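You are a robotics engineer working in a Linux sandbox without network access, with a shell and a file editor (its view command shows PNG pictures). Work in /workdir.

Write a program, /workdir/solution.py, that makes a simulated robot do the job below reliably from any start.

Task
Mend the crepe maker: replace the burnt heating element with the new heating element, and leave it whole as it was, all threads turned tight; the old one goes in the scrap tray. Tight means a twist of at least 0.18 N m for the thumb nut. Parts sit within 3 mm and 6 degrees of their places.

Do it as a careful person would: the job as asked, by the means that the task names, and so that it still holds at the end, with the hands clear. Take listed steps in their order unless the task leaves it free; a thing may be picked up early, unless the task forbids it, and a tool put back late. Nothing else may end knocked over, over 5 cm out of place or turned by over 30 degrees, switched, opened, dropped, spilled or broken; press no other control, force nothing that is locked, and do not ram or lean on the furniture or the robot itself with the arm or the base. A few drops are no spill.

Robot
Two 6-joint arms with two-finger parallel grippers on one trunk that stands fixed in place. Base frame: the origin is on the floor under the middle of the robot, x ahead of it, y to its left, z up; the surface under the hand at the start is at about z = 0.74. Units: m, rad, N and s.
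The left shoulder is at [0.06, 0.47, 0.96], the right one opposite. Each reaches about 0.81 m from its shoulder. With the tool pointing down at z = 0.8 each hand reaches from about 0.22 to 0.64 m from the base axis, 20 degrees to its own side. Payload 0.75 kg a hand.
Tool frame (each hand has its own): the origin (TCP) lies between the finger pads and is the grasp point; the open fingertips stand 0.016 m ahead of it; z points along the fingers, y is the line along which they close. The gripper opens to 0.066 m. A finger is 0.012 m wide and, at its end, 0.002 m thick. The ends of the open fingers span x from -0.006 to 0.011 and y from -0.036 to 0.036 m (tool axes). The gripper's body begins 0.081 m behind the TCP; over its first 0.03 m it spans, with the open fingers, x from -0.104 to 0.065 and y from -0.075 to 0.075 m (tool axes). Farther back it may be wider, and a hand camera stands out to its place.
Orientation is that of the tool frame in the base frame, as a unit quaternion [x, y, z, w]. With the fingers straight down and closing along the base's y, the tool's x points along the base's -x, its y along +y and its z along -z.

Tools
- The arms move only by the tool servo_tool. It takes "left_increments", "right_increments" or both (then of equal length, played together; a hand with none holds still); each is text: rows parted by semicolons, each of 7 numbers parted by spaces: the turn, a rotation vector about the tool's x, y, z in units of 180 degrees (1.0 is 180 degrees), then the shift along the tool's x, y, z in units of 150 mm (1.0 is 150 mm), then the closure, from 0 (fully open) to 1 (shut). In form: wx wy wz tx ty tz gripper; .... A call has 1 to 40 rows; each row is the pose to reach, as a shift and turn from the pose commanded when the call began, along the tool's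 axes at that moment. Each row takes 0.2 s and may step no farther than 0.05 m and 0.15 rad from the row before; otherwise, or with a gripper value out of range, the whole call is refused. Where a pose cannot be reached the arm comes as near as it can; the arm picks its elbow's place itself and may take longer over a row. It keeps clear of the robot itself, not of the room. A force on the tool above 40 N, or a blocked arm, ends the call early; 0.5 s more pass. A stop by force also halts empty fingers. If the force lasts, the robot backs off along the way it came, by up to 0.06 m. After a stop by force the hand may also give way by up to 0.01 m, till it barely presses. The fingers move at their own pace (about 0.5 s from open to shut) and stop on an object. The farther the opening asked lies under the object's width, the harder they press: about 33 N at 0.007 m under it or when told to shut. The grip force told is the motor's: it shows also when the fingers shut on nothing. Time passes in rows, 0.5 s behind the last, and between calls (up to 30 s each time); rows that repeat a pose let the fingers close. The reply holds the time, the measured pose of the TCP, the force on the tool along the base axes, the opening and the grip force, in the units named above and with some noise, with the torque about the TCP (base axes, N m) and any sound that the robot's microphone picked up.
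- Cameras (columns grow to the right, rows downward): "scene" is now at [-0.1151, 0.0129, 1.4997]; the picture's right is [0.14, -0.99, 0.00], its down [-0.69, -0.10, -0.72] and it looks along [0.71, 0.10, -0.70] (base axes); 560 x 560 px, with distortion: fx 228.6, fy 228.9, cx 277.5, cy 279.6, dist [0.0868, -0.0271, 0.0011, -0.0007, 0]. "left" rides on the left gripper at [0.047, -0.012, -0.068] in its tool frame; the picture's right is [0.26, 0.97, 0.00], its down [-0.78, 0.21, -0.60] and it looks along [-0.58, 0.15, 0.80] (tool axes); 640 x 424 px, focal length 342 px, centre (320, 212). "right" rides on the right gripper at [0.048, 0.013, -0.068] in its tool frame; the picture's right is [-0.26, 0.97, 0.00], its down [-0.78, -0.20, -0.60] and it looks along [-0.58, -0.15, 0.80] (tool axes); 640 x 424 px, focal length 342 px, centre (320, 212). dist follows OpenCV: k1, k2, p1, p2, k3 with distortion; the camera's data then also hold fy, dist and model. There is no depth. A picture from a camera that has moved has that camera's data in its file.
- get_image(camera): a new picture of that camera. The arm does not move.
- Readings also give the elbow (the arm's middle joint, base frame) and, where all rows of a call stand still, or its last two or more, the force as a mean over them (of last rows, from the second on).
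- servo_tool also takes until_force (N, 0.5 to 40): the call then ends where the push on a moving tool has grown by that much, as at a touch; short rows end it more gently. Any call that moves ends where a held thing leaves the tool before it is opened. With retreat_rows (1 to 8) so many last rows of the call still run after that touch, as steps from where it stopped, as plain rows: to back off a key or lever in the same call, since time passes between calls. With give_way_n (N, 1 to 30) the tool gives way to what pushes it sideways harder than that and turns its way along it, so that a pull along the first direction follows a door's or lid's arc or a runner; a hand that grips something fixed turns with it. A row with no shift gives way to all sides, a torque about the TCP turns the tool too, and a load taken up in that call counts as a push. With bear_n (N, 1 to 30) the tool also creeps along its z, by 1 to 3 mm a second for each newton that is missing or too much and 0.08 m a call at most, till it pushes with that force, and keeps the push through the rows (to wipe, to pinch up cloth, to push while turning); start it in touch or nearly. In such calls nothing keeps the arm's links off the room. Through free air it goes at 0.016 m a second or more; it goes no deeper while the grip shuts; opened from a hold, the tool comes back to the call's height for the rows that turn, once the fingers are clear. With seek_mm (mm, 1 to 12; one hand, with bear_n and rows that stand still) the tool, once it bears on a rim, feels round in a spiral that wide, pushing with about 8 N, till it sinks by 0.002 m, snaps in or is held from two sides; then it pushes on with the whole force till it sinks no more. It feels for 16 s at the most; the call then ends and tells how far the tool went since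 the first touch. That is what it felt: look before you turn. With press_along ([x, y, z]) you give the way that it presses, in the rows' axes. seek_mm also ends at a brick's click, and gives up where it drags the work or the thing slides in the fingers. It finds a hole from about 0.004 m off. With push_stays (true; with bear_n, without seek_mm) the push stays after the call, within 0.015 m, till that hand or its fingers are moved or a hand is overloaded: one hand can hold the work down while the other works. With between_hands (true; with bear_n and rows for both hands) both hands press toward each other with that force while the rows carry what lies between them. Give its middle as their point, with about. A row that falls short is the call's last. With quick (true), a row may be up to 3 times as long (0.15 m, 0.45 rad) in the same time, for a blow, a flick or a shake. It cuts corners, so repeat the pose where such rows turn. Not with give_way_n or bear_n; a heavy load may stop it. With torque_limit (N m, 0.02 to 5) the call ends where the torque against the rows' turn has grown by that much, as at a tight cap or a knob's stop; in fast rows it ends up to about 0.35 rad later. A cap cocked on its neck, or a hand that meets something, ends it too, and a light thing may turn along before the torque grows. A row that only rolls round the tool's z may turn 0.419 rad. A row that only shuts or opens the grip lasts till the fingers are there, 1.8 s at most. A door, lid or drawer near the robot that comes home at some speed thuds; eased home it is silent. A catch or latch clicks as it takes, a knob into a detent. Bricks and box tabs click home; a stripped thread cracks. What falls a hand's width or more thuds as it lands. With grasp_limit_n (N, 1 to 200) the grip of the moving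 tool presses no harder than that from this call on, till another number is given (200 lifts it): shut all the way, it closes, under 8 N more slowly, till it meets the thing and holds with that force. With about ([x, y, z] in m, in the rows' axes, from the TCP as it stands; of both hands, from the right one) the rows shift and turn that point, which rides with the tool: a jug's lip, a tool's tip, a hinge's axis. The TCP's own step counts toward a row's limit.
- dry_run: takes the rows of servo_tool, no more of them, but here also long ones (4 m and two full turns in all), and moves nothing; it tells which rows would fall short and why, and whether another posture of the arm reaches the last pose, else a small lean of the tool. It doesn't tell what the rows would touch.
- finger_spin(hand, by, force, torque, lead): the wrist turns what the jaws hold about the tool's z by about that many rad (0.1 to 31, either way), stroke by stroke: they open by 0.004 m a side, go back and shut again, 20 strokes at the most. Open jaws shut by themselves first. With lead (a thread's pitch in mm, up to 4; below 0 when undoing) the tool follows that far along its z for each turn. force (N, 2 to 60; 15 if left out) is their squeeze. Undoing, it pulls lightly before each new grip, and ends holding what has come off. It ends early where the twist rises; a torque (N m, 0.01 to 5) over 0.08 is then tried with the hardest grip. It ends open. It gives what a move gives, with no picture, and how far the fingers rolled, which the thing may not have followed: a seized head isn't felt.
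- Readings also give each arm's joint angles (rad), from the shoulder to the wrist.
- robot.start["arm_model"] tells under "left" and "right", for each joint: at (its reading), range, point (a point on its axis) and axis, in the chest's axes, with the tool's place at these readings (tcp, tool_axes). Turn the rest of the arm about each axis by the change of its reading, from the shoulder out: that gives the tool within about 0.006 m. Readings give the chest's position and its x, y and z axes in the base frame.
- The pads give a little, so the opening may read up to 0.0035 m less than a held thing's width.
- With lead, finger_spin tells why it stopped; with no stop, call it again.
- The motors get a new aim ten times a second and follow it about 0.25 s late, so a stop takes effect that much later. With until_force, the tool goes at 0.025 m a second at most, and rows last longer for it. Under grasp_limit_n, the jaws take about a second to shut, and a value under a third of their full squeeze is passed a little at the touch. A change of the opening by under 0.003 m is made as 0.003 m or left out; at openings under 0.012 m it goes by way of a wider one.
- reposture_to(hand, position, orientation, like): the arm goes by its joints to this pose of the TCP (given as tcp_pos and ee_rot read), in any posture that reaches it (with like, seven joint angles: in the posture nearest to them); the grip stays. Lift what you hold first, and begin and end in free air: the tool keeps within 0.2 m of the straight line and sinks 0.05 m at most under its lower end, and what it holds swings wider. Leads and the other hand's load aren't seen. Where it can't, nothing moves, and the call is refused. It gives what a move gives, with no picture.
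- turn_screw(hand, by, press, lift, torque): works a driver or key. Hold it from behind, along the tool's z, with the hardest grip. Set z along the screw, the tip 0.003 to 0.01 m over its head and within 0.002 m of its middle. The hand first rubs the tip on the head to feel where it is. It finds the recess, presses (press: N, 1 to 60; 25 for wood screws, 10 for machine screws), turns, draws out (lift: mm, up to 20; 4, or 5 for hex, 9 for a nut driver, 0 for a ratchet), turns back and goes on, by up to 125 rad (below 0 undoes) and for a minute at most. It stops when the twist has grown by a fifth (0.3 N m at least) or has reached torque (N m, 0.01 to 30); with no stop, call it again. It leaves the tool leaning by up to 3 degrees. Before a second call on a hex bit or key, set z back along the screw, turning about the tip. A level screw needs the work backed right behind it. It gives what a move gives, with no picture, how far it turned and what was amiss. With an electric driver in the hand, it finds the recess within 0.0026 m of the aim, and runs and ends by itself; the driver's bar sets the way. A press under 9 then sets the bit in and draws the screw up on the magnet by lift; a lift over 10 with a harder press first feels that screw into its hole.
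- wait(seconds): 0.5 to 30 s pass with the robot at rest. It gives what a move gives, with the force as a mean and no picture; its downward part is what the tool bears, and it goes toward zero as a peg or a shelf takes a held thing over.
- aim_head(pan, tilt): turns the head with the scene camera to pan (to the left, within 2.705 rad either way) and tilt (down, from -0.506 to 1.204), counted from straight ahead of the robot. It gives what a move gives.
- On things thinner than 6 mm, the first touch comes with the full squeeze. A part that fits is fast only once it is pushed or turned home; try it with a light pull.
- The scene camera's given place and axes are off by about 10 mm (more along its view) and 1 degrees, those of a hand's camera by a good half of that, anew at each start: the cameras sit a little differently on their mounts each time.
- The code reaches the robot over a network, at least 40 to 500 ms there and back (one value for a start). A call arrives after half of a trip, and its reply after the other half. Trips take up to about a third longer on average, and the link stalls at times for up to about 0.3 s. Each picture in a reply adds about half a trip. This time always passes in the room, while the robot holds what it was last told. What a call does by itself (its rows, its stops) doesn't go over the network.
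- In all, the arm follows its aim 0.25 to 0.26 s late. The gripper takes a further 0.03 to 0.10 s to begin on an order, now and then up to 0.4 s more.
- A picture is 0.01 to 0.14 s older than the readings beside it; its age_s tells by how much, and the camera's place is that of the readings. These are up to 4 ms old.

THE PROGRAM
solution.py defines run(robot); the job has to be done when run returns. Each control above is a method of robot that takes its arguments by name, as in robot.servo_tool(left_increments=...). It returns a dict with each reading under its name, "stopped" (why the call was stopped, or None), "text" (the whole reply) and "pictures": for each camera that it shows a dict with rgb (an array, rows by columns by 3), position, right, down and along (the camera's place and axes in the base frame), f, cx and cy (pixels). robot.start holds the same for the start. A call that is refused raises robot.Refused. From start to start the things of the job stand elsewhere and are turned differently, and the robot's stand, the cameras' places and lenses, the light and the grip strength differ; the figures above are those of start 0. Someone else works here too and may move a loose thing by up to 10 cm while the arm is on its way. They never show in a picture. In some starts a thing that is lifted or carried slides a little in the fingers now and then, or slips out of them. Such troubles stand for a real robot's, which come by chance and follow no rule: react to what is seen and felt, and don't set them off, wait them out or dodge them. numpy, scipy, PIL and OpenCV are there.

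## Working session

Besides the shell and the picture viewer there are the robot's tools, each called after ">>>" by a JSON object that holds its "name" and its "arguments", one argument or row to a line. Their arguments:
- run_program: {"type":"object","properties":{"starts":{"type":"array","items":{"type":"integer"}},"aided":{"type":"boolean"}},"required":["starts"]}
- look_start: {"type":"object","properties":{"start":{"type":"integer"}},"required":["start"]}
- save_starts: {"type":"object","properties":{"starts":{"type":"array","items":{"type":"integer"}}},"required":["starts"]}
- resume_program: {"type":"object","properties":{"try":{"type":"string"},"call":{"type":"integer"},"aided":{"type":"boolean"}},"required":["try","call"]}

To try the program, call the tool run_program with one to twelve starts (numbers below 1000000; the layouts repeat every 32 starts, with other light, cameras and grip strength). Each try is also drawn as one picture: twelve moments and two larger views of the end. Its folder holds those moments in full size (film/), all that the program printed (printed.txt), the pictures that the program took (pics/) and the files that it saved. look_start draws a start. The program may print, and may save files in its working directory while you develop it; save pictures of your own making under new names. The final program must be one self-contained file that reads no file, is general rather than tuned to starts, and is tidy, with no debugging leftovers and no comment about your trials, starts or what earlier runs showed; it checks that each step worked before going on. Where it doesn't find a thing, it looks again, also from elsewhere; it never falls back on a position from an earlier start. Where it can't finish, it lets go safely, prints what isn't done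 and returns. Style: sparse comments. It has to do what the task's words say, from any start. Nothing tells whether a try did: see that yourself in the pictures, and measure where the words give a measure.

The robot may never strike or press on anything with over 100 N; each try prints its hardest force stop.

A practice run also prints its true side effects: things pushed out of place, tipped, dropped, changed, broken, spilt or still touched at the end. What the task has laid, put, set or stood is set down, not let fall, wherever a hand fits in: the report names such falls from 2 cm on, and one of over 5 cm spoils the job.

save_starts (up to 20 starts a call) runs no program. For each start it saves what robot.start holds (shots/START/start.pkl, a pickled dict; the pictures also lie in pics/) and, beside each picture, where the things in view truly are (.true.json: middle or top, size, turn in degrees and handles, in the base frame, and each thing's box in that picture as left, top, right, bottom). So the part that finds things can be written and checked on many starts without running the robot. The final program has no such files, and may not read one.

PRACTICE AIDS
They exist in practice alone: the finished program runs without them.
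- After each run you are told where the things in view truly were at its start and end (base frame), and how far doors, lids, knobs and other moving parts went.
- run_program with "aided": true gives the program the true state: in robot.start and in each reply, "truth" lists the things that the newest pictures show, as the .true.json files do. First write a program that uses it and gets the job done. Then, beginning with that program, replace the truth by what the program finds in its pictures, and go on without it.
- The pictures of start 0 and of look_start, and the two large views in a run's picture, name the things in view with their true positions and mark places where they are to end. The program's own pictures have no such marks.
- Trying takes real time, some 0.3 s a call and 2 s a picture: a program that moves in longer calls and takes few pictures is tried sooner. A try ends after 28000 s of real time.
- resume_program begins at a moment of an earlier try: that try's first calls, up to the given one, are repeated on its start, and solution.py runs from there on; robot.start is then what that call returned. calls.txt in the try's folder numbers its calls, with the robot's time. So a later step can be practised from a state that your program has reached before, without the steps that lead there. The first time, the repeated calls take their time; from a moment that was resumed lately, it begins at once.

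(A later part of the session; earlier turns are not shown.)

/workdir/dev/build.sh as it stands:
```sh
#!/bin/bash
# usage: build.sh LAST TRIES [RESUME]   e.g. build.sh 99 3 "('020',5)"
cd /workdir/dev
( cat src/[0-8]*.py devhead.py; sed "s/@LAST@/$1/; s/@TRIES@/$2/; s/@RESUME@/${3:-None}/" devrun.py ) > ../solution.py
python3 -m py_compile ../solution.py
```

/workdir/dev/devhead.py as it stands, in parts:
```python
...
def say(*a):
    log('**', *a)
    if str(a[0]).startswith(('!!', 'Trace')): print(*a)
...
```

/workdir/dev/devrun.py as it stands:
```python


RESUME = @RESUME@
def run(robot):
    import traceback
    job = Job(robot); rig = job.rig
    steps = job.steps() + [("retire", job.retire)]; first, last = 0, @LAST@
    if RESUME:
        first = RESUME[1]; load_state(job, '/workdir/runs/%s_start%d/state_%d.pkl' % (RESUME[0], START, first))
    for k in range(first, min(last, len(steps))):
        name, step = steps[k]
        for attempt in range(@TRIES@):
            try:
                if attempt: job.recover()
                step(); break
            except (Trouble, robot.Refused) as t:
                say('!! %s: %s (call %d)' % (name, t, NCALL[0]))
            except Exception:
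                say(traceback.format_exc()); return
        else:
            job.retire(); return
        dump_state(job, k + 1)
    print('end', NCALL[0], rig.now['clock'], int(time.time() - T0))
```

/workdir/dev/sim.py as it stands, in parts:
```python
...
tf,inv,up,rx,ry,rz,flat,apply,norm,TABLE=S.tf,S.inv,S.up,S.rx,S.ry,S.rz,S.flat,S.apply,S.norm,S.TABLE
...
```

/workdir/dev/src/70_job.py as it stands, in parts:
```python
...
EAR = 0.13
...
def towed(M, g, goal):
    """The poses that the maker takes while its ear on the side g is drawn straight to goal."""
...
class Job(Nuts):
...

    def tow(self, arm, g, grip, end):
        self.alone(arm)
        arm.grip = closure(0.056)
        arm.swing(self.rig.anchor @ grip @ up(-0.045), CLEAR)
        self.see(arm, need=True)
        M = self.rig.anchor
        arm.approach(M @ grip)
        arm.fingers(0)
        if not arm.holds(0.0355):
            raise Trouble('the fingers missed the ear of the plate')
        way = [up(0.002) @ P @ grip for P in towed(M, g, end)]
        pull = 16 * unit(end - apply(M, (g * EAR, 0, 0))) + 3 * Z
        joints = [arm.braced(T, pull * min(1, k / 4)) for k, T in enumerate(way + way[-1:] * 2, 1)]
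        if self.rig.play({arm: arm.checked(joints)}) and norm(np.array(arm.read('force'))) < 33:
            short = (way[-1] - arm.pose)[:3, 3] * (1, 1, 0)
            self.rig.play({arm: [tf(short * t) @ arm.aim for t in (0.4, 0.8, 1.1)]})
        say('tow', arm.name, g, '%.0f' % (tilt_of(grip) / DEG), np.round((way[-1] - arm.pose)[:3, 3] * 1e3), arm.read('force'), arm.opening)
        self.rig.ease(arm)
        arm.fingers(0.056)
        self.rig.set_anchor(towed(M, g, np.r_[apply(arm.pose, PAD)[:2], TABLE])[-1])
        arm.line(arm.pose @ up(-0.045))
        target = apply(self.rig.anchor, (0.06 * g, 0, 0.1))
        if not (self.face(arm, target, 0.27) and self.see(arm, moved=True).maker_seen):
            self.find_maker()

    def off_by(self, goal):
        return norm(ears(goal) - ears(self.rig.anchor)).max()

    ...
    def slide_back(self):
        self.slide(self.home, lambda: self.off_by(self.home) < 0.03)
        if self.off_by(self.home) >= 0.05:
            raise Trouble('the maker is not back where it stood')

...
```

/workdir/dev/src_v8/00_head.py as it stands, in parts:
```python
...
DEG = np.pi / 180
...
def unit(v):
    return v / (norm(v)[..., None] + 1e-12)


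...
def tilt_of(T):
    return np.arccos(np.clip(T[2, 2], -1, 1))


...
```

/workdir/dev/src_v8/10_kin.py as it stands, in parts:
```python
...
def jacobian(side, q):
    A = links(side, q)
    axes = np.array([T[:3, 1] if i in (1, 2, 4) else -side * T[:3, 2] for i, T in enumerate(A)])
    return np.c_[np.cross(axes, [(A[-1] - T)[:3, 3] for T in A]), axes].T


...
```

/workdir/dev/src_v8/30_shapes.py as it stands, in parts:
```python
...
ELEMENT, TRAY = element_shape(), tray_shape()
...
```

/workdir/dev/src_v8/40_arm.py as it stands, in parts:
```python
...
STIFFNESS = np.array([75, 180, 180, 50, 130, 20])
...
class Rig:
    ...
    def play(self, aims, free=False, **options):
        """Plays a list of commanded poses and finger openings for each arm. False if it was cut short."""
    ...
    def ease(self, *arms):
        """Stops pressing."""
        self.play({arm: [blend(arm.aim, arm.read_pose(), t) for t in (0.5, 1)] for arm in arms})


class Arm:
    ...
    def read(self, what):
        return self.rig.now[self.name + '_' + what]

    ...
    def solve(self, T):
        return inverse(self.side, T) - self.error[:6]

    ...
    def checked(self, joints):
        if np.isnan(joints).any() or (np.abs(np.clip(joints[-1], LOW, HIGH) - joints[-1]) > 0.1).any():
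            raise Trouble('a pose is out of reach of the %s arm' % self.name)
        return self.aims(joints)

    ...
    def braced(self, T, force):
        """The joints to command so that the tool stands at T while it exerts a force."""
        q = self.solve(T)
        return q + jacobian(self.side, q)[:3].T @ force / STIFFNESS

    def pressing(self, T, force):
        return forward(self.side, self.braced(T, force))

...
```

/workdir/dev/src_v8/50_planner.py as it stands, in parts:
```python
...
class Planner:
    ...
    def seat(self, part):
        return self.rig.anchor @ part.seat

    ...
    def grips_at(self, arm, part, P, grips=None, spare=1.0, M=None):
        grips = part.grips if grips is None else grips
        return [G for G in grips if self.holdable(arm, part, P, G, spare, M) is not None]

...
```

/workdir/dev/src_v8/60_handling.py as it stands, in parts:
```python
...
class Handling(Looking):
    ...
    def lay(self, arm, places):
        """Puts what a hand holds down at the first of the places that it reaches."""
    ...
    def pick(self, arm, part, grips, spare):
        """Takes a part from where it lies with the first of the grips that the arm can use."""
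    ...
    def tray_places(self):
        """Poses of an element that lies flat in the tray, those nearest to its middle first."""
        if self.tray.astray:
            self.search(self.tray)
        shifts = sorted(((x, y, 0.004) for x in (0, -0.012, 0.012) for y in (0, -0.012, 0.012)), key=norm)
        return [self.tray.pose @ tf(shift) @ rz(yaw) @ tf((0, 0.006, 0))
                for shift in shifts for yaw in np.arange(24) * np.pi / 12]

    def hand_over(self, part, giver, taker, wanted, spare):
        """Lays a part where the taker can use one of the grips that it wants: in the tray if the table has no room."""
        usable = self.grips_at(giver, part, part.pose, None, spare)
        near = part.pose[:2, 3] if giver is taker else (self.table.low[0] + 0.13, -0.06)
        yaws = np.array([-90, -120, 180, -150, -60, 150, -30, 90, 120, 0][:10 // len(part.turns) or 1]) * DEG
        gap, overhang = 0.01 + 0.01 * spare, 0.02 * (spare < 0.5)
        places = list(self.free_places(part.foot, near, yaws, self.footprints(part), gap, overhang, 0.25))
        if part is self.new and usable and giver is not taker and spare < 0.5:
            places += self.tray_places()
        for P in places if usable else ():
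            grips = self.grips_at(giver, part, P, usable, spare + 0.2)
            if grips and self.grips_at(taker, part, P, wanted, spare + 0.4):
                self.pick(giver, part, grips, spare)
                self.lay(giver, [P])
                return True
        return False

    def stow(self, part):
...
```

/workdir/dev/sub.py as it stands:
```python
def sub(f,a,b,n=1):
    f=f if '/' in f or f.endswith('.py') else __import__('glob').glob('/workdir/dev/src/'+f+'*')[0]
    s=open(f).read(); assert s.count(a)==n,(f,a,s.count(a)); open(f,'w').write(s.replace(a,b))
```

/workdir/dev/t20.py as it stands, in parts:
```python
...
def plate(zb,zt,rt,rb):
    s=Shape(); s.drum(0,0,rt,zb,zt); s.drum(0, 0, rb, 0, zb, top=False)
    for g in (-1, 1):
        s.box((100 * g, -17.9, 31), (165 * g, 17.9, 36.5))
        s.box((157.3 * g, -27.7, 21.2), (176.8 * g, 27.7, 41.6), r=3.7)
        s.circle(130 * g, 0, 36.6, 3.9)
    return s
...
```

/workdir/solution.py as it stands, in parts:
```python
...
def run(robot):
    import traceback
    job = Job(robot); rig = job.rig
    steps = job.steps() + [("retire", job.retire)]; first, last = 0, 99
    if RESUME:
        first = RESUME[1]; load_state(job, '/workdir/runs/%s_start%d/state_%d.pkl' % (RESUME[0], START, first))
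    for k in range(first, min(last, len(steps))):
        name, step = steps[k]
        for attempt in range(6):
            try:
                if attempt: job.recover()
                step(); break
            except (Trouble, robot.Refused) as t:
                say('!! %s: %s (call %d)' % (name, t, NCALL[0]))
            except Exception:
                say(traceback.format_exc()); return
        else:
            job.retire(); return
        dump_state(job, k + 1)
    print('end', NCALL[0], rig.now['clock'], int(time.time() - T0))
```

```bash
cd /workdir/dev; cat > /tmp/e.py <<'EOF'
from sub import sub
sub('60', '''    def hand_over(self, part, giver, taker, wanted, spare):
        """Lays a part where the taker can use one of the grips that it wants: in the tray if the table has no room."""
''', '''    def plate_top(self):
        """Poses of an element that lies on the fitted plate, clear of the nuts, its block toward the right hand."""
        top = self.seat(self.plate) @ up(0.0425)
        return [top @ rz(angle * DEG) @ tf(shift * X) @ rz(np.pi / 2)
                for shift in (0.012, 0.03) for angle in (-30, -45, 30, 45, -60, -75)]

    def hand_over(self, part, giver, taker, wanted, spare):
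        """Lays a part where the taker can use one of the grips that it wants: on the plate if the table has no room.
        A giver that needs another grip for that first turns the part."""
''')
sub('60', '''        if part is self.new and usable and giver is not taker and spare < 0.5:
            places += self.tray_places()
        for P in places if usable else ():
            grips = self.grips_at(giver, part, P, usable, spare + 0.2)
            if grips and self.grips_at(taker, part, P, wanted, spare + 0.4):
                self.pick(giver, part, grips, spare)
                self.lay(giver, [P])
                return True
        return False
''', '''        aloft = self.plate_top() * (part.shape is ELEMENT and self.plate.fitted and giver is not taker and spare < 0.5)
        for P in places + aloft if usable else ():
            grips = self.grips_at(giver, part, P, usable, spare + 0.2)
            if grips and self.grips_at(taker, part, P, wanted, spare + 0.4):
                self.pick(giver, part, grips, spare)
                self.lay(giver, [P])
                return True
        needed = [G for P in aloft if self.grips_at(taker, part, P, wanted, spare + 0.4)
                  for G in self.grips_at(giver, part, P, None, spare + 0.2)]
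        return bool(usable and needed) and self.hand_over(part, giver, giver, needed[:4], spare)
''')
sub('40', '''    def pressing(self, T, force):''', '''    def compliance(self):
        """How far the tool gives way to level forces."""
        J = jacobian(self.side, self.q)[:2]
        return J / STIFFNESS @ J.T

    def pressing(self, T, force):''')
sub('70', '''        way = [up(0.002) @ P @ grip for P in towed(M, g, end)]
        pull = 16 * unit(end - apply(M, (g * EAR, 0, 0))) + 3 * Z
        joints = [arm.braced(T, pull * min(1, k / 4)) for k, T in enumerate(way + way[-1:] * 2, 1)]
        if self.rig.play({arm: arm.checked(joints)}) and norm(np.array(arm.read('force'))) < 33:
            short = (way[-1] - arm.pose)[:3, 3] * (1, 1, 0)
            self.rig.play({arm: [tf(short * t) @ arm.aim for t in (0.4, 0.8, 1.1)]})
        say('tow', arm.name, g, '%.0f' % (tilt_of(grip) / DEG), np.round((way[-1] - arm.pose)[:3, 3] * 1e3), arm.read('force'), arm.opening)
        self.rig.ease(arm)
''', '''        self.haul(arm, [up(0.002) @ P @ grip for P in towed(M, g, end)])
        self.rig.ease(arm)
''')
sub('70', '''    def tow(self, arm, g, grip, end):''', '''    def haul(self, arm, way):
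        """Follows a way against the maker's friction, pulling harder while the hand stays short of its end."""
        ahead = unit((way[-1] - arm.pose)[:2, 3])
        pull = np.r_[min(16, 0.025 / (ahead @ arm.compliance() @ ahead)) * ahead, 3]
        joints = [arm.braced(T, pull * min(1, k / 4)) for k, T in enumerate(way + way[-1:] * 2, 1)]
        for _ in range(4):
            going = self.rig.play({arm: arm.checked(joints)})
            short = (way[-1] - arm.pose)[:2, 3]
            say('tow', arm.name, np.round(pull, 1), np.round(short * 1e3), arm.read('force'), arm.opening)
            if not going or norm(short) < 0.007 or norm(np.array(arm.read('force'))) > 33:
                return
            more = np.r_[np.linalg.solve(arm.compliance(), short), 0]
            more *= min(1, 8 / norm(more))
            joints, pull = [arm.braced(way[-1], pull + more * t) for t in (0.3, 0.6, 0.85, 1)], pull + more

    def tow(self, arm, g, grip, end):''')
sub('70', "self.off_by(self.home) < 0.03)", "self.off_by(self.home) < 0.024)")
EOF
python3 - < /tmp/e.py; ./build.sh 99 6; cat simall.sh rep.sh; sed -n 1,200p sim.py
```

```text
#!/bin/bash
# simall.sh [DROP SEED]: the stand-in on the tables that real runs measured
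export OMP_NUM_THREADS=1
for f in /workdir/runs/${RUNS:-01[4-9]}_*/state_1.pkl; do s=${f#*start}; s=${s%/*}; echo $((s%32)) $f $s; done | xargs -P2 -L1 bash -c 'TAG=$2 STATE=$1 python3 sim.py $0 '"$*"' 2>&1 | sed "s/^/$2:/"'
#!/bin/bash
echo "ok $(grep -c 'left out: \[\]' /tmp/o.txt) of $(grep -c 'left out' /tmp/o.txt)"; grep -vE 'left out: \[\]|:end ' /tmp/o.txt | cut -c1-150 | awk -F'(' '!s[$1]++' | head -${1:-14}
"""Kinematic stand-in: runs solution.py against an ideal robot. usage: sim.py START [DROP_CHANCE SEED]"""
import sys,os,pickle,json,numpy as np,types,time
from scipy.spatial.transform import Rotation as Rot
start=int(sys.argv[1]); CH=float(sys.argv[2]) if len(sys.argv)>2 else 0; rng=np.random.default_rng([start,int(sys.argv[3]) if len(sys.argv)>3 else 0])
D='/tmp/sim_start'+os.environ.get('TAG',str(start)); os.makedirs(D,exist_ok=True); os.chdir(D)
for f in os.listdir('.'): os.remove(f)
S=types.ModuleType('s'); exec(compile(open('/workdir/solution.py').read(),'solution.py','exec'),S.__dict__)
sys.path.insert(0,'/workdir/dev'); from lay import layout
from numpy import pi
tf,inv,up,rx,ry,rz,flat,apply,norm,TABLE=S.tf,S.inv,S.up,S.rx,S.ry,S.rz,S.flat,S.apply,S.norm,S.TABLE
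class Refused(Exception): pass
J=[None]; L=layout(start)
tr=lambda n:flat(*L[n]['centre'][:2],TABLE,np.radians(L[n]['yaw']))
TB=pickle.load(open('/workdir/dev/tables.pkl','rb'))[start]
if os.environ.get('STATE'):
    st=pickle.load(open(os.environ['STATE'],'rb')); J_=float(os.environ.get('JIT',0)); jit=lambda:tf(np.r_[rng.normal(0,J_,2),0])
    TB=dict(table=st['table'],tray=jit()@st['parts']['scrap tray']['pose'],new=jit()@st['parts']['new element']['pose']); TB['table']['low']+=rng.normal(0,J_,2)
    tr=lambda n:st['home']
FL=float(os.environ.get('FLIP',0))
W={}; HELD={}; DROPS=[]
def true(p):
    for h,(q,rel) in HELD.items():
        if q is p:
            P=r.T[h]@rel; d=apply(P,p.spot)-apply(J[0].seat(p),p.spot)
            return up(-d[2])@P if p is J[0].new and norm(d[:2])<.01 and d[2]<0 else P
    return W[p] if p in W else J[0].seat(p)
def lower(p,P):
    j=J[0]; things=[(S.HOUSING,j.rig.anchor)]+[(q.shape,true(q)) for q in j.parts[:-1] if q is not p]
    P=up(TABLE-p.shape.cloud(P)[:,2].min())@P
    while min(s.distance(p.shape.cloud(inv(T)@P)).min() for s,T in things)<0: P=up(.001)@P
    return P
def settle(p,P,thrown=False):
    j=J[0]; c=apply(P,p.middle); d=c-apply(j.seat(p),p.middle)
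    if not thrown and norm(d[:2])<(.005 if d[2]>-.004 else .04) and d[2]<.016: W.pop(p,None); return
    t=S.tilt_of(P); b=np.arctan2(P[1,2],P[0,2])
    if thrown: c=c+np.r_[rng.normal(0,.025 if p.shape is S.NUT else .012,2),0]; c[:2]=np.clip(c[:2],j.table.low+.02,j.table.high-.02)
    if p.shape is S.NUT:
        t=rng.choice([0,.8,pi/2,pi/2,pi]) if thrown else 0 if t<.58 else .8 if t<1.1 else pi/2 if t<2.04 else pi
        A=rz(rng.uniform(0,7) if thrown else b)@ry(t)
    else:
        A=rz(np.arctan2(P[1,0],P[0,0])+thrown*rng.normal(0,.25))@rx(pi/2*(p.shape is S.BAR and (rng.random()<.5 if thrown else abs(P[2,1])>.89)))
    if p.shape is S.ELEMENT and (rng.random()<FL if thrown else P[2,2]<-.3): A=A@rz(pi*(P[2,2]<0))@p.rest(rx(pi))
    Q=lower(p,tf(c)@A@tf(-p.middle))
    if p.shape is not S.NUT and p.shape.cloud(Q)[:,2].min()>TABLE+.01 and thrown:
        Q=min((lower(p,tf(c)@tf(w=a*np.array([np.cos(k),np.sin(k),0]))@A@tf(-p.middle)) for a in(0,.15,.3,.45) for k in np.arange(8)*pi/4),key=lambda Q:apply(Q,p.middle)[2])
    W[p]=Q
    if thrown: DROPS.append(p.name); S.log('DROP',p.name,np.round(apply(inv(j.rig.anchor)@Q,p.middle)*1e3),'tilt %.0f'%np.degrees(S.tilt_of(Q)))
class Robot:
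    Refused=Refused
    def __init__(s):
        s.start=pickle.load(open(f'/workdir/shots/{start}/start.pkl','rb')); s.start['truth']=list(L.values())
        s.T={h:tf(s.start[h+'_tcp_pos'],Rot.from_quat(s.start[h+'_ee_rot']).as_rotvec()) for h in S.SIDE}; s.op={h:.066 for h in S.SIDE}; s.t=0; s.C=dict(s.T); s.rows=0; s.F=0
    def reply(s,**k):
        r=dict(s.start); r.update(text='',stopped=None,clock=s.t); r.update(k)
        for h in S.SIDE:
            r[h+'_tcp_pos']=list(s.T[h][:3,3]); r[h+'_ee_rot']=list(Rot.from_matrix(s.T[h][:3,:3]).as_quat()); r[h+'_opening']=s.op[h]; r[h+'_force']=[0,0,s.F]
            r[h+'_joint angles']=list(np.insert(S.inverse(S.SIDE[h],s.T[h]),2,0)); r[h+'_wrist_torque']=[0,0,0.5*(s.op[h]<.03)]
        return r
    def shut(s,h):
        j=J[0]; p=apply(s.T[h],S.PAD); c=[(norm(apply(j.rig.anchor,(g*.13,0,.1))-p),.0355,None) for g in(-1,1) if j.plate.fitted and .05<s.op[h]<.06]
        for part in j.parts[:-1]:
            P=true(part); w=part.span(inv(P)@s.T[h])
            c+=[(norm(apply(P,part.spot*(g,1,1)+(x,0,0))-p),w,part) for g in(-1,1) for x in((0,.03,-.03,.065,-.065) if part is j.bar else(0,))]
        d,w,part=min(c,key=lambda c:c[0])
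        if d>.014: return 0
        if part: HELD[h]=part,inv(s.T[h])@true(part)
        return w
    def drop(s,h,thrown=False):
        if h in HELD:
            p=HELD[h][0]; P=true(p); del HELD[h]
            if not HELD: settle(p,P,thrown)
    def servo_tool(s,**k):
        n=0; stopped='torque' if 'torque_limit' in k else None; s.F=0
        for h in S.SIDE:
            if h+'_increments' not in k: continue
            rows=[np.array(r.split(),float) for r in k[h+'_increments'].split(';')]; A=s.C[h]; B=A; qr=S.inverse(S.SIDE[h],s.T[h]); n=len(rows); q0=S.inverse(S.SIDE[h],A)
            assert n<=40
            if 'torque_limit' in k: rows=rows[:5]
            slip=h in HELD and n>7 and all(r[6]==1 for r in rows) and max(norm(r[3:6]) for r in rows)>.5 and DROPS.count(HELD[h][0].name)<2 and rng.random()<CH
            if slip: rows=rows[:1+int(rng.random()**1.5*n)]; stopped='left the tool'
            for r in rows:
                C=A@tf(r[3:6]*.15,r[:3]*pi); d=S.twist(inv(B)@C); B=C; q=S.inverse(S.SIDE[h],C)
                assert norm(d[:3])<=.05 and (norm(d[3:])<=.15 or (norm(d[3:5])<.003 and abs(d[5])<.419)),(h,d)
                assert np.all(q>S.LOW-.1) and np.all(q<S.HIGH+.1) and np.abs(q-q0).max()<.6,(h,q,q0); q0=q; qr=np.clip(qr,q-S.FRICTION*.9,q+S.FRICTION*.9)
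                s.C[h]=B; s.T[h]=S.forward(S.SIDE[h],qr-getattr(J[0].rig,h).sag(qr)); o=.066*(1-r[6])
                if o>.001: s.drop(h); s.op[h]=o
                elif h not in HELD and s.op[h]>.001 and abs(s.op[h]-.0355)>1e-6: s.op[h]=s.shut(h)
                if h in HELD and HELD[h][0].shape is S.ELEMENT:
                    p=HELD[h][0]
                    while apply(true(p),S.RIM)[2]<TABLE+.003 and abs(HELD[h][1][1,0])>.9 and true(p)[2,1]<-.02: HELD[h]=p,HELD[h][1]@tf(S.SWIVEL)@rx(.01*np.sign(true(p)[2,2]))@tf(-S.SWIVEL)
            if slip: s.drop(h,True); s.op[h]=0
            if stopped and 'tool' in stopped: s.C[h]=s.T[h]
            if h in HELD and HELD[h][0] is J[0].plate and len(HELD)==1 and (lower(J[0].plate,true(J[0].plate))-true(J[0].plate))[2,3]>0: s.F=12
        s.t+=.2*n+.7; s.rows+=n
        return s.reply(stopped=stopped)
    def get_image(s,camera):
        p=dict(s.start['pictures'][camera])
        if camera in S.SIDE:
            C=s.T[camera]@S.MOUNT[camera]; p.update(position=C[:3,3],right=C[:3,0],down=C[:3,1],along=C[:3,2]); p['rgb']=p['rgb'][:40,:40]
        return s.reply(pictures={camera:p})
    def wait(s,seconds): s.t+=seconds; return s.reply()
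    def aim_head(s,**k): return s.reply()
_find=S.find
def find(pic,shape,T,*a,**k):
    if pic.w==560 and J[0].home is None: return _find(pic,shape,T,*a,**k)
    ps=[p for p in J[0].parts if p.shape is shape]
    if ps:
        p=min(ps,key=lambda p:norm(apply(true(p)-T,p.middle))); P=true(p)
        if shape is S.NUT: P=tf(apply(P,p.middle))@tf(w=Rot.align_vectors([P[:3,2]],[T[:3,2]])[0].as_rotvec())@tf(w=S.rotvec(T))@tf(-p.middle)
        elif shape is not S.ELEMENT: P=min((P@tf(p.middle)@t@tf(-p.middle) for t in(np.eye(4),rz(pi),rx(pi),ry(pi))),key=lambda Q:norm(S.rotvec(inv(Q)@T)))
        if norm(apply(P-T,p.middle))>.025 or norm(S.rotvec(inv(P)@T))>.4: return S.Fit(inv(pic.pose)@T,np.eye(6),.2,20.)
        T=P
    return S.Fit(inv(pic.pose)@T,np.eye(6)*1e6,1.,200.)
S.find=find
def scan(pic,shape,poses,size,*a,**k):
    if pic.w==560: return [tr('crepe maker housing')]
    return [true(p) for p in J[0].parts if shape in(p.shape,S.CORES.get(p.shape)) and np.abs(apply(true(p)-poses[0],p.middle)[:2]).max()<size]
S.scan=scan; S.spin=lambda pic,shape,core,T:T; S.in_view=lambda *a:1; S.Picture.blank=lambda *a:None
S.Arm.find_mount=lambda s:True
_p=S.Arm.pressing; S.Arm.pressing=lambda s,T,f:_p(s,T,f if f[2]>0 else -8*S.Z)
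def rt(s,pic):
    if s.home is None: s.rig.anchor=tr('crepe maker housing')
    t=S.Table.__new__(S.Table); vars(t).update(TB['table']); t.tray=TB['tray']; t.rings=lambda:[S.levelled(W[p],p.middle) for p in(s.new,s.old) if p in W]; return t
S.Job.read_table=rt
S.dump_state=lambda j,k:S.log('STATE',k,S.NCALL,r.t)
S.say=lambda *a:(S.log('**',*a),print(start,*a) if str(a[0]).startswith(('!!','Trace')) and 'slipped' not in a[0] else 0)
_init=S.Job.__init__
def init(s,r):
    _init(s,r); J[0]=s; W[s.new]=flat(*TB['new'][:2,3],TABLE,S.yaw_of(TB['new'])); W[s.tray]=TB['tray']
S.Job.__init__=init
t0=time.time(); r=Robot(); S.run(r); print(start,'left out:',[p.name for p in W if p not in(J[0].old,J[0].tray)],round(r.t),'s',S.NCALL,S.NPIC,len(DROPS),'drops','cpu %.0f'%(time.time()-t0))
if os.environ.get('POST'): exec(open(os.environ['POST']).read())
```

```bash
cd /workdir/dev; cat > /tmp/e.py <<'EOF'
from sub import sub
sub('60', '''        aloft = self.plate_top() * (part.shape is ELEMENT and self.plate.fitted and giver is not taker and spare < 0.5)
''', '''        last_resort = part.shape is ELEMENT and self.plate.fitted and giver is not taker and spare < 0.5
        aloft = [P for P in self.plate_top() if last_resort and self.grips_at(taker, part, P, wanted, spare + 0.4)]
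''')
sub('60', '''        needed = [G for P in aloft if self.grips_at(taker, part, P, wanted, spare + 0.4)
                  for G in self.grips_at(giver, part, P, None, spare + 0.2)]
        return bool(usable and needed) and self.hand_over(part, giver, giver, needed[:4], spare)
''', '''        needed = [G for G in part.grips if any(self.grips_at(giver, part, P, [G], spare + 0.2) for P in aloft)]
        return bool(usable and needed) and self.hand_over(part, giver, giver, needed, spare)
''')
EOF
python3 - < /tmp/e.py; ./build.sh 99 6; TAG=210 STATE=/workdir/runs/020_start210/state_1.pkl python3 sim.py 18; grep -aE '^(slide|\*\*|parks|STATE|found)' /tmp/sim_start210/log.txt | cut -c1-200 | head -40; nproc
```

```text
18 !! put the plate back: the plate is not down in its seat (call 337)
end 487 789.1999999999999 15
18 left out: [] 789 s [487] [187] 0 drops cpu 15
STATE 1 [9] 19.3
slide [475.1 227.2 739.9  -0.   -0.  -56.8] [385. 235. 740.  -0.  -0. -97.]
** tow left [-9.3 -0.7  3. ] [23. 15.] [0, 0, 0] 0.0355
** tow left [-2.   2.5  3. ] [ 0. -1.] [0, 0, 0] 0.0355
slide [360.9 235.5 740.    0.    0.  -86.5] [385. 235. 740.  -0.  -0. -97.]
parks {'plate': [325.0, -335.0, -82.0], 'new element': [355.0, 505.0, 90.0], 'burnt element': [550.0, 460.0, 90.0], 'clamp bar': [325.0, 625.0, 0.0], 'left thumb nut': [340.0, 505.0, -90.0], 'right th
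STATE 2 [26] 54.900000000000006
found new element [ 460. -375.  740.    0.    0.   80.]
parks {'plate': [325.0, -335.0, -82.0], 'new element': [355.0, 505.0, 90.0], 'burnt element': [550.0, 460.0, 90.0], 'clamp bar': [325.0, 625.0, 0.0], 'left thumb nut': [340.0, 505.0, -90.0], 'right th
parks {'plate': [325.0, -335.0, -82.0], 'new element': [355.0, 505.0, 90.0], 'burnt element': [550.0, 460.0, 90.0], 'clamp bar': [325.0, 625.0, 0.0], 'left thumb nut': [340.0, 505.0, -90.0], 'right th
parks {'plate': [325.0, -335.0, -82.0], 'new element': [355.0, 505.0, 90.0], 'burnt element': [550.0, 460.0, 90.0], 'clamp bar': [325.0, 625.0, 0.0], 'left thumb nut': [340.0, 505.0, -90.0], 'right th
STATE 3 [68] 130.30000000000004
parks {'plate': [325.0, -335.0, -82.0], 'burnt element': [550.0, 460.0, 90.0], 'clamp bar': [430.0, 610.0, 0.0], 'left thumb nut': [340.0, 505.0, -90.0], 'right thumb nut': [535.0, 445.0, -90.0], 'inn
** lift 6 [0, 0, 0]
STATE 4 [95] 196.10000000000008
parks {'plate': [325.0, -335.0, -82.0], 'burnt element': [550.0, 460.0, 90.0], 'clamp bar': [430.0, 610.0, 0.0], 'right thumb nut': [535.0, 445.0, -90.0], 'inner thumb nut': [520.0, 340.0, -90.0]}
** lift 6 [0, 0, 0]
STATE 5 [127] 267.60000000000014
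STATE 6 [153] 304.10000000000014
parks {'burnt element': [550.0, 460.0, 90.0], 'clamp bar': [430.0, 610.0, 0.0], 'inner thumb nut': [520.0, 340.0, -90.0]}
** lift 6 [0, 0, 0]
STATE 7 [181] 374.59999999999997
parks {'burnt element': [550.0, 460.0, 90.0], 'clamp bar': [430.0, 610.0, 0.0]}
STATE 8 [194] 394.0999999999999
parks {'burnt element': [550.0, 460.0, 90.0]}
** pull 12 [0, 0, 0] [ 3.7 -3.9  6.9]
STATE 9 [208] 417.09999999999985
** push 8 [0, 0, 0] [-1.9 -1.7  0. ] 
** push 16 [0, 0, 0] [-1.9 -1.7 -0. ] 
** push 24 [0, 0, 0] [-1.9 -1.7  0. ] 
** seated new element 1.00 [0. 0. 0. 0. 0. 0.] [ 0. -0.  0.]
STATE 10 [232] 445.49999999999983
** seated clamp bar 1.00 [ 0. -0. -0.  0.  0.  0.] [ 0. -0. -0.]
STATE 11 [263] 473.89999999999986
** tight inner thumb nut 1 0.5 0.0 0.0
STATE 12 [289] 506.5999999999999
** seated plate 1.00 [  6.7 -12.1   0.5  -0.    0.   -1.3] [ 6.7 -8.3  0.5]
** !! put the plate back: the plate is not down in its seat (call 337)
found plate [349.2 228.1 813.    0.    0.  -87.8]
** seated plate 1.00 [ 0. -0.  0.  0.  0.  0.] [ 0. -0. -0.]
2
```

```bash
cd /workdir/dev; grep -a 'STATE' ../runs/020_start210/log.txt; ./build.sh 3 6 "('020',2)"
```

```text
STATE 1 call 19 rt 115
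STATE 2 call 38 rt 301
```

>>> {"name": "resume_program", "arguments": {
  "try": "020_start210",
  "call": 38
}}

```text
start 210: the program ran to its end; ended at 160 s after 32 calls; force stops 0; side effects: none; picture: runs/021_start210/film.png
truly, at the start (base frame, m): crepe maker housing middle [0.478, 0.224, 0.801], turned -57.0 degrees; heating element middle [0.46, -0.382, 0.752], turned 84.0 degrees; crepe plate middle [0.478, 0.224, 0.834], turned -57.0 degrees; thumb nut middle [0.407, 0.332, 0.858], turned -57.0 degrees; thumb nut middle [0.55, 0.115, 0.858], turned -57.0 degrees; maker scrap top [0.479, -0.107, 0.744], turned -3.0 degrees; scrap tray middle [0.479, -0.107, 0.751], turned -3.0 degrees
truly, at the end (base frame, m): crepe maker housing middle [0.365, 0.224, 0.801], turned -91.0 degrees; heating element middle [0.366, 0.502, 0.752], turned 89.0 degrees; crepe plate middle [0.365, 0.224, 0.834], turned -91.0 degrees; thumb nut middle [0.368, 0.354, 0.858], turned -91.0 degrees; thumb nut middle [0.363, 0.094, 0.858], turned -91.0 degrees; maker scrap top [0.479, -0.107, 0.744], turned -3.0 degrees; kitchen roll middle [0.807, 0.62, 0.855], turned -90.0 degrees
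end 70 159.8 466
```

```bash
cd /workdir/dev; cut -c1-190 ../runs/021_start210/log.txt | head -70
```

```text
#39 82.5 servo_ right=19 R[ 425.1 -364.   957.7] F[6.6, 1.9, -0.5] T[-0.03, -0.04, 0.06] op 65.9/0   rt239
['stopped', 'text', 'taken', 'pictures']
#40 pic 1 right
maker 0.00 0 12 [0. 0. 0. 0. 0. 0.] [ 0. -0.  0.  0.  0.  0.]
seek new element 0.97 491 shown 1.00 gap -3.8 [ 458. -379.  740.] tilt 2
#41 93.7 servo_ right=10 R[ 434.9 -391.   944.7] F[6.6, 1.9, -0.4] T[0.04, 0.08, -0.1] op 65.9/0   rt267
#42 pic 2 right
maker 1.00 7 12 [0. 0. 0. 0. 0. 0.] [ 0.5 -0.8 -1.1 -0.1  0.2 -0.2]
seek new element 0.74 409 shown 1.00 gap 0.8 [ 456. -379.  745.] tilt 0
found new element [ 456.1 -379.2  740.9    0.     0.    86.4]
parks {'plate': [325.0, -335.0, -82.0], 'new element': [355.0, 505.0, 90.0], 'burnt element': [550.0, 445.0, 90.0], 'clamp bar': [430.0, 610.0, 0.0], 'left thumb nut': [340.0, 490.0, -90.0],
#43 105.9 servo_ right=19 R[ 526.9 -419.3  797.6] F[-0.9, 0.1, 1.6] T[-0.03, 0.11, 0.09] op 40.2/0   rt298
#44 pic 3 right
maker 0.71 17 12 [0. 0. 0. 0. 0. 0.] [ 0.1  0.5 -1.   0.1 -0.2 -0.5]
spot new element 0.89 371 [ 1.5  0.5 -4.6  0.   0.4 -1. ]
#45 108.5 servo_ right=4 R[ 528.4 -389.9  761.9] F[-0.6, 0.0, 2.2] T[0.0, 0.09, 0.04] op 40.2/0   rt306
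#46 109.4 servo_ right=1 R[ 529.1 -390.5  760.4] F[-4.1, -0.4, 2.7] T[-0.01, -0.01, 0.07] op 40.2/0   rt308
#47 110.5 servo_ right=1 R[ 529.3 -390.5  760.2] F[1.2, -1.4, 3.8] T[-0.03, 0.23, 0.25] op 25.7/33   rt313
#48 111.8 servo_ right=3 R[ 527.5 -390.7  784.8] F[6.2, -1.0, -6.4] T[-0.03, -0.2, -0.05] op 25.7/32   rt317
#49 pic 4 right
load 0.93 252 18 [-0.1  0.2  0.5  0.3  0.1  0.3] tilt 1.2
maker 0.00 0 12 [0. 0. 0. 0. 0. 0.] [ 0. -0.  0.  0.  0.  0.]
#50 119.5 servo_ right=32 R[406.7 132.7 888.4] F[-0.1, 2.0, 0.8] T[-0.13, 0.07, -0.01] op 25.7/32   rt342
#51 pic 5 right
load 0.82 215 18 [ 0.3  0.   0.2  0.2  0.  -0.5] tilt 1.8
maker 0.93 197 12 [-0.7 -0.1 -0.  -0.   0.  -0.1] [ 0.6 -0.1 -0.6  0.1 -0.4 -0.1]
#52 121.2 servo_ right=2 R[410.7 131.5 878.3] F[4.7, 12.8, -1.0] T[-0.09, 0.05, -0.03] op 25.7/33   rt350
#53 122.3 servo_ right=1 R[412.4 130.2 877.8] F[5.9, 12.7, -0.6] T[-0.05, -0.01, -0.13] op 43.7/0   rt355
#54 123.8 servo_ right=4 R[398.2 116.3 899.6] F[6.8, 15.3, -1.3] T[-0.11, 0.09, 0.0] op 43.7/0   rt359
#55 pic 6 right
spot new element 0.89 302 [ 3.1 -3.3  0.5  0.3 -0.3 -0.5]
parks {'plate': [325.0, -335.0, -82.0], 'new element': [355.0, 505.0, 90.0], 'burnt element': [550.0, 460.0, 90.0], 'clamp bar': [430.0, 610.0, 0.0], 'left thumb nut': [340.0, 490.0, -90.0],
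#56 134.0 servo_ right=40 R[ 316.7 -697.9  984.1] F[5.0, -4.6, 1.6] T[-0.07, -0.01, -0.07] op 43.7/0   rt380
#57 136.5 servo_ right=9 R[ 201.2 -697.8  975.6] F[3.3, -4.7, 0.5] T[-0.11, -0.01, -0.05] op 43.7/0   rt385
#58 143.4 servo_ left=30 L[419.  138.  913.4] F[0.0, 0.2, 2.0] T[-0.08, 0.01, -0.04] op 44.1/0   rt400
#59 pic 7 left
maker 0.61 156 12 [0. 0. 0. 0. 0. 0.] [ 2.  -0.7 -0.6 -0.2  0.  -0. ]
spot new element 0.90 444 [-0.1 -2.   0.1 -0.6  0.1 -0.7]
#60 146.0 servo_ left=4 L[418.2 133.2 884.4] F[0.3, -1.3, 1.3] T[0.09, 0.01, 0.04] op 44.1/0   rt407
#61 146.9 servo_ left=1 L[419.  133.5 881. ] F[1.1, -1.9, 2.6] T[0.01, 0.07, 0.06] op 44.1/0   rt409
#62 148.5 servo_ left=1 L[418.8 134.8 880.9] F[-4.8, 3.2, 1.6] T[-0.08, -0.16, 0.0] op 25.7/33   rt419
#63 149.8 servo_ left=3 L[418.  135.9 903.8] F[0.5, 0.5, -5.1] T[-0.07, -0.15, -0.04] op 25.7/33   rt427
#64 pic 8 left
load 0.90 354 18 [-0.   1.2 -0.1 -0.   0.1  0.2] tilt 1.1
maker 0.92 79 12 [ 1.8  4.5  0.3  0.  -0.  -0.2] [ 0.  -1.4  5.1  1.   0.9  1. ]
#65 155.4 servo_ left=21 L[431.3 507.7 781.3] F[1.0, 0.4, 1.0] T[0.06, 0.02, 0.07] op 25.7/33   rt451
#66 pic 9 left
load 0.93 367 18 [-0.1  0.   0.5  0.3  0.   0. ] tilt 2.1
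maker 0.00 0 12 [0. 0. 0. 0. 0. 0.] [-0.  0. -0.  0.  0.  0.]
#67 157.2 servo_ left=3 L[431.1 503.8 765.9] F[0.1, 1.3, 1.2] T[-0.03, -0.02, -0.04] op 25.7/33   rt459
#68 158.3 servo_ left=1 L[431.4 503.8 765. ] F[3.3, 0.4, 0.1] T[-0.03, 0.07, -0.07] op 43.7/0   rt462
#69 159.8 servo_ left=4 L[429.9 502.9 799.9] F[-0.8, 0.2, -3.6] T[0.04, -0.08, 0.0] op 43.7/0   rt465
#70 pic 10 left
spot new element 0.94 457 [-2.5 -0.7 -1.6 -0.7  0.3 -0.8]
STATE 3 call 70 rt 466
```

View /workdir/runs/021_start210/film.png

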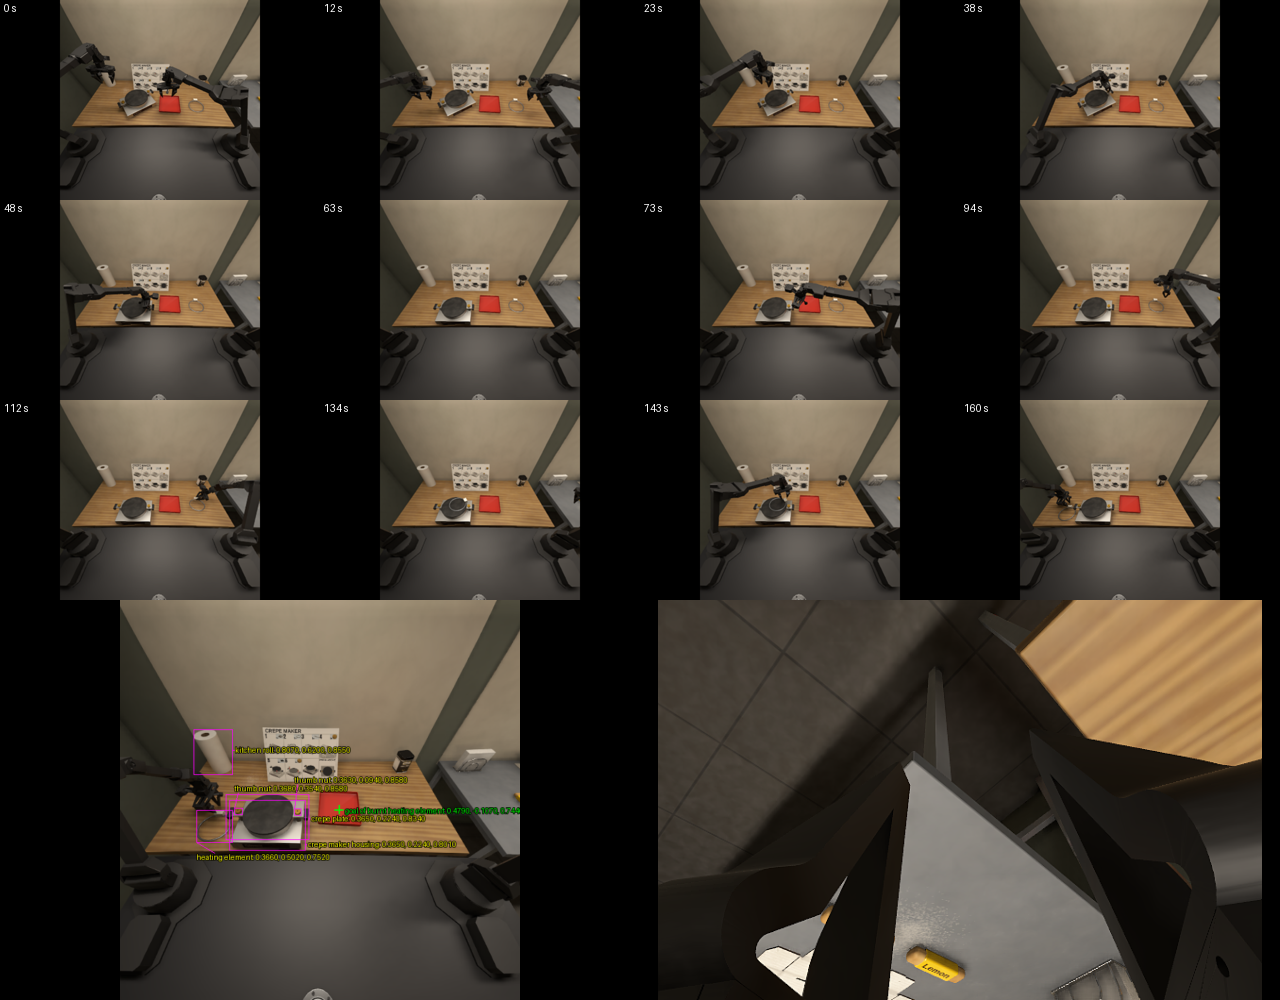

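```bash
cd /workdir/dev; ./build.sh 99 6; sed -i 's/steps = job.steps() + \[/steps = job.steps()[:2] + job.steps()[-1:] + [/' ../solution.py; tail -18 ../solution.py | head -5
```

```text
    job = Job(robot); rig = job.rig
    steps = job.steps()[:2] + job.steps()[-1:] + [("retire", job.retire)]; first, last = 0, 99
    if RESUME:
        first = RESUME[1]; load_state(job, '/workdir/runs/%s_start%d/state_%d.pkl' % (RESUME[0], START, first))
    for k in range(first, min(last, len(steps))):
```

>>> {"name": "run_program", "arguments": {
  "starts": [199,202,213,223,173,177,169,166]
}}

```text
start 199: the program ran to its end; ended at 153 s after 71 calls; force stops 0; side effects: none; picture: runs/022_start199/film.png
truly, at the start (base frame, m): crepe maker housing middle [0.567, 0.249, 0.801], turned -53.0 degrees; heating element middle [0.472, -0.197, 0.752], turned 164.0 degrees; crepe plate middle [0.567, 0.249, 0.834], turned -53.0 degrees; thumb nut middle [0.489, 0.353, 0.858], turned -53.0 degrees; thumb nut middle [0.644, 0.145, 0.858], turned -53.0 degrees; maker scrap top [0.7, -0.32, 0.744], turned -90.0 degrees
truly, at the end (base frame, m): crepe maker housing middle [0.562, 0.246, 0.801], turned -51.0 degrees; heating element middle [0.472, -0.197, 0.752], turned 164.0 degrees; crepe plate middle [0.562, 0.246, 0.834], turned -51.0 degrees; thumb nut middle [0.479, 0.347, 0.858], turned -50.0 degrees; thumb nut middle [0.645, 0.146, 0.858], turned -50.0 degrees; maker scrap top [0.7, -0.32, 0.744], turned -90.0 degrees
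end 71 153.1 626

start 202: the program ran to its end; ended at 218 s after 100 calls; force stops 0; side effects: none; picture: runs/022_start202/film.png
truly, at the start (base frame, m): crepe maker housing middle [0.48, 0.059, 0.801], turned -94.0 degrees; heating element middle [0.343, -0.233, 0.752], turned -27.0 degrees; crepe plate middle [0.48, 0.059, 0.834], turned -94.0 degrees; thumb nut middle [0.489, 0.189, 0.858], turned -94.0 degrees; thumb nut middle [0.47, -0.07, 0.858], turned -94.0 degrees; maker scrap top [0.6, -0.32, 0.744], turned -90.0 degrees; scrap tray middle [0.6, -0.32, 0.751], turned -90.0 degrees
truly, at the end (base frame, m): crepe maker housing middle [0.481, 0.065, 0.801], turned -94.0 degrees; heating element middle [0.343, -0.233, 0.752], turned -27.0 degrees; crepe plate middle [0.481, 0.065, 0.834], turned -94.0 degrees; thumb nut middle [0.491, 0.194, 0.858], turned -94.0 degrees; thumb nut middle [0.472, -0.065, 0.858], turned -94.0 degrees; maker scrap top [0.6, -0.32, 0.744], turned -90.0 degrees
end 100 218.3 884

start 213: the program ran to its end; ended at 181 s after 94 calls; force stops 0; side effects: none; picture: runs/022_start213/film.png
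truly, at the start (base frame, m): crepe maker housing middle [0.54, 0.158, 0.801], turned -67.0 degrees; heating element middle [0.443, -0.2, 0.752], turned 78.0 degrees; crepe plate middle [0.54, 0.158, 0.834], turned -67.0 degrees; thumb nut middle [0.489, 0.277, 0.858], turned -67.0 degrees; thumb nut middle [0.591, 0.038, 0.858], turned -67.0 degrees; maker scrap top [0.7, -0.27, 0.744], turned -90.0 degrees
truly, at the end (base frame, m): crepe maker housing middle [0.54, 0.17, 0.801], turned -69.0 degrees; heating element middle [0.443, -0.2, 0.752], turned 78.0 degrees; crepe plate middle [0.54, 0.17, 0.834], turned -69.0 degrees; thumb nut middle [0.493, 0.291, 0.858], turned -69.0 degrees; thumb nut middle [0.588, 0.049, 0.858], turned -69.0 degrees; maker scrap top [0.7, -0.27, 0.744], turned -90.0 degrees
end 94 180.9 753

start 223: the program ran to its end; ended at 155 s after 69 calls; force stops 0; side effects: none; picture: runs/022_start223/film.png
truly, at the start (base frame, m): crepe maker housing middle [0.555, 0.282, 0.801], turned -120.0 degrees; heating element middle [0.429, -0.1, 0.752], turned -173.0 degrees; crepe plate middle [0.555, 0.282, 0.834], turned -120.0 degrees; thumb nut middle [0.621, 0.394, 0.858], turned -120.0 degrees; thumb nut middle [0.49, 0.17, 0.858], turned -120.0 degrees; maker scrap top [0.7, -0.17, 0.744], turned -90.0 degrees
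truly, at the end (base frame, m): crepe maker housing middle [0.55, 0.263, 0.801], turned -120.0 degrees; heating element middle [0.429, -0.1, 0.752], turned -173.0 degrees; crepe plate middle [0.55, 0.263, 0.834], turned -120.0 degrees; thumb nut middle [0.614, 0.376, 0.858], turned -120.0 degrees; thumb nut middle [0.486, 0.15, 0.858], turned -120.0 degrees; maker scrap top [0.7, -0.17, 0.744], turned -90.0 degrees; strawberry crepe roll middle [0.465, -0.965, 0.75], turned 0.0 degrees
end 69 155.2 610

start 173: the program ran to its end; ended at 191 s after 91 calls; force stops 0; side effects: none; picture: runs/022_start173/film.png
truly, at the start (base frame, m): crepe maker housing middle [0.427, 0.055, 0.801], turned -71.0 degrees; heating element middle [0.367, -0.446, 0.752], turned 107.0 degrees; crepe plate middle [0.427, 0.055, 0.834], turned -71.0 degrees; thumb nut middle [0.385, 0.178, 0.858], turned -71.0 degrees; thumb nut middle [0.47, -0.068, 0.858], turned -71.0 degrees; maker scrap top [0.6, -0.37, 0.744], turned -90.0 degrees; leaflet middle [0.712, 0.087, 0.873], turned -92.0 degrees; scrap tray middle [0.6, -0.37, 0.751], turned -90.0 degrees
truly, at the end (base frame, m): crepe maker housing middle [0.418, 0.077, 0.801], turned -76.0 degrees; heating element middle [0.367, -0.446, 0.752], turned 107.0 degrees; crepe plate middle [0.418, 0.077, 0.834], turned -76.0 degrees; thumb nut middle [0.387, 0.204, 0.858], turned -76.0 degrees; thumb nut middle [0.449, -0.049, 0.858], turned -76.0 degrees; maker scrap top [0.6, -0.37, 0.744], turned -90.0 degrees
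end 91 190.5 756

start 177: the program ran to its end; ended at 198 s after 101 calls; force stops 0; side effects: none; picture: runs/022_start177/film.png
truly, at the start (base frame, m): crepe maker housing middle [0.51, 0.134, 0.801], turned -50.0 degrees; heating element middle [0.411, -0.187, 0.752], turned -51.0 degrees; crepe plate middle [0.51, 0.134, 0.834], turned -50.0 degrees; thumb nut middle [0.427, 0.233, 0.858], turned -50.0 degrees; thumb nut middle [0.594, 0.034, 0.858], turned -50.0 degrees; maker scrap top [0.65, -0.32, 0.744], turned -90.0 degrees
truly, at the end (base frame, m): crepe maker housing middle [0.5, 0.13, 0.801], turned -53.0 degrees; heating element middle [0.411, -0.187, 0.752], turned -51.0 degrees; crepe plate middle [0.5, 0.13, 0.834], turned -53.0 degrees; thumb nut middle [0.422, 0.234, 0.858], turned -53.0 degrees; thumb nut middle [0.579, 0.026, 0.858], turned -53.0 degrees; maker scrap top [0.65, -0.32, 0.744], turned -90.0 degrees
end 101 198.4 846

start 169: the program ran to its end; ended at 205 s after 87 calls; force stops 0; side effects: none; picture: runs/022_start169/film.png
truly, at the start (base frame, m): crepe maker housing middle [0.495, 0.075, 0.801], turned -101.0 degrees; heating element middle [0.363, -0.225, 0.752], turned 68.0 degrees; crepe plate middle [0.495, 0.075, 0.834], turned -101.0 degrees; thumb nut middle [0.519, 0.202, 0.858], turned -101.0 degrees; thumb nut middle [0.47, -0.053, 0.858], turned -101.0 degrees; maker scrap top [0.6, -0.32, 0.744], turned -90.0 degrees
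truly, at the end (base frame, m): crepe maker housing middle [0.5, 0.077, 0.801], turned -104.0 degrees; heating element middle [0.363, -0.225, 0.752], turned 68.0 degrees; crepe plate middle [0.5, 0.077, 0.834], turned -104.0 degrees; thumb nut middle [0.531, 0.203, 0.858], turned -104.0 degrees; thumb nut middle [0.469, -0.049, 0.858], turned -104.0 degrees; maker scrap top [0.6, -0.32, 0.744], turned -90.0 degrees
end 87 204.4 809

start 166: the program ran to its end; ended at 175 s after 91 calls; force stops 0; side effects: none; picture: runs/022_start166/film.png
truly, at the start (base frame, m): crepe maker housing middle [0.5, 0.137, 0.801], turned -82.0 degrees; heating element middle [0.417, -0.407, 0.752], turned -151.0 degrees; crepe plate middle [0.5, 0.137, 0.834], turned -82.0 degrees; thumb nut middle [0.481, 0.266, 0.858], turned -82.0 degrees; thumb nut middle [0.519, 0.009, 0.858], turned -82.0 degrees; maker scrap top [0.65, -0.27, 0.744], turned -90.0 degrees
truly, at the end (base frame, m): crepe maker housing middle [0.492, 0.129, 0.801], turned -78.0 degrees; heating element middle [0.417, -0.407, 0.752], turned -151.0 degrees; crepe plate middle [0.492, 0.129, 0.834], turned -78.0 degrees; thumb nut middle [0.465, 0.256, 0.858], turned -78.0 degrees; thumb nut middle [0.518, 0.002, 0.858], turned -78.0 degrees; maker scrap top [0.65, -0.27, 0.744], turned -90.0 degrees
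end 91 174.6 664
```

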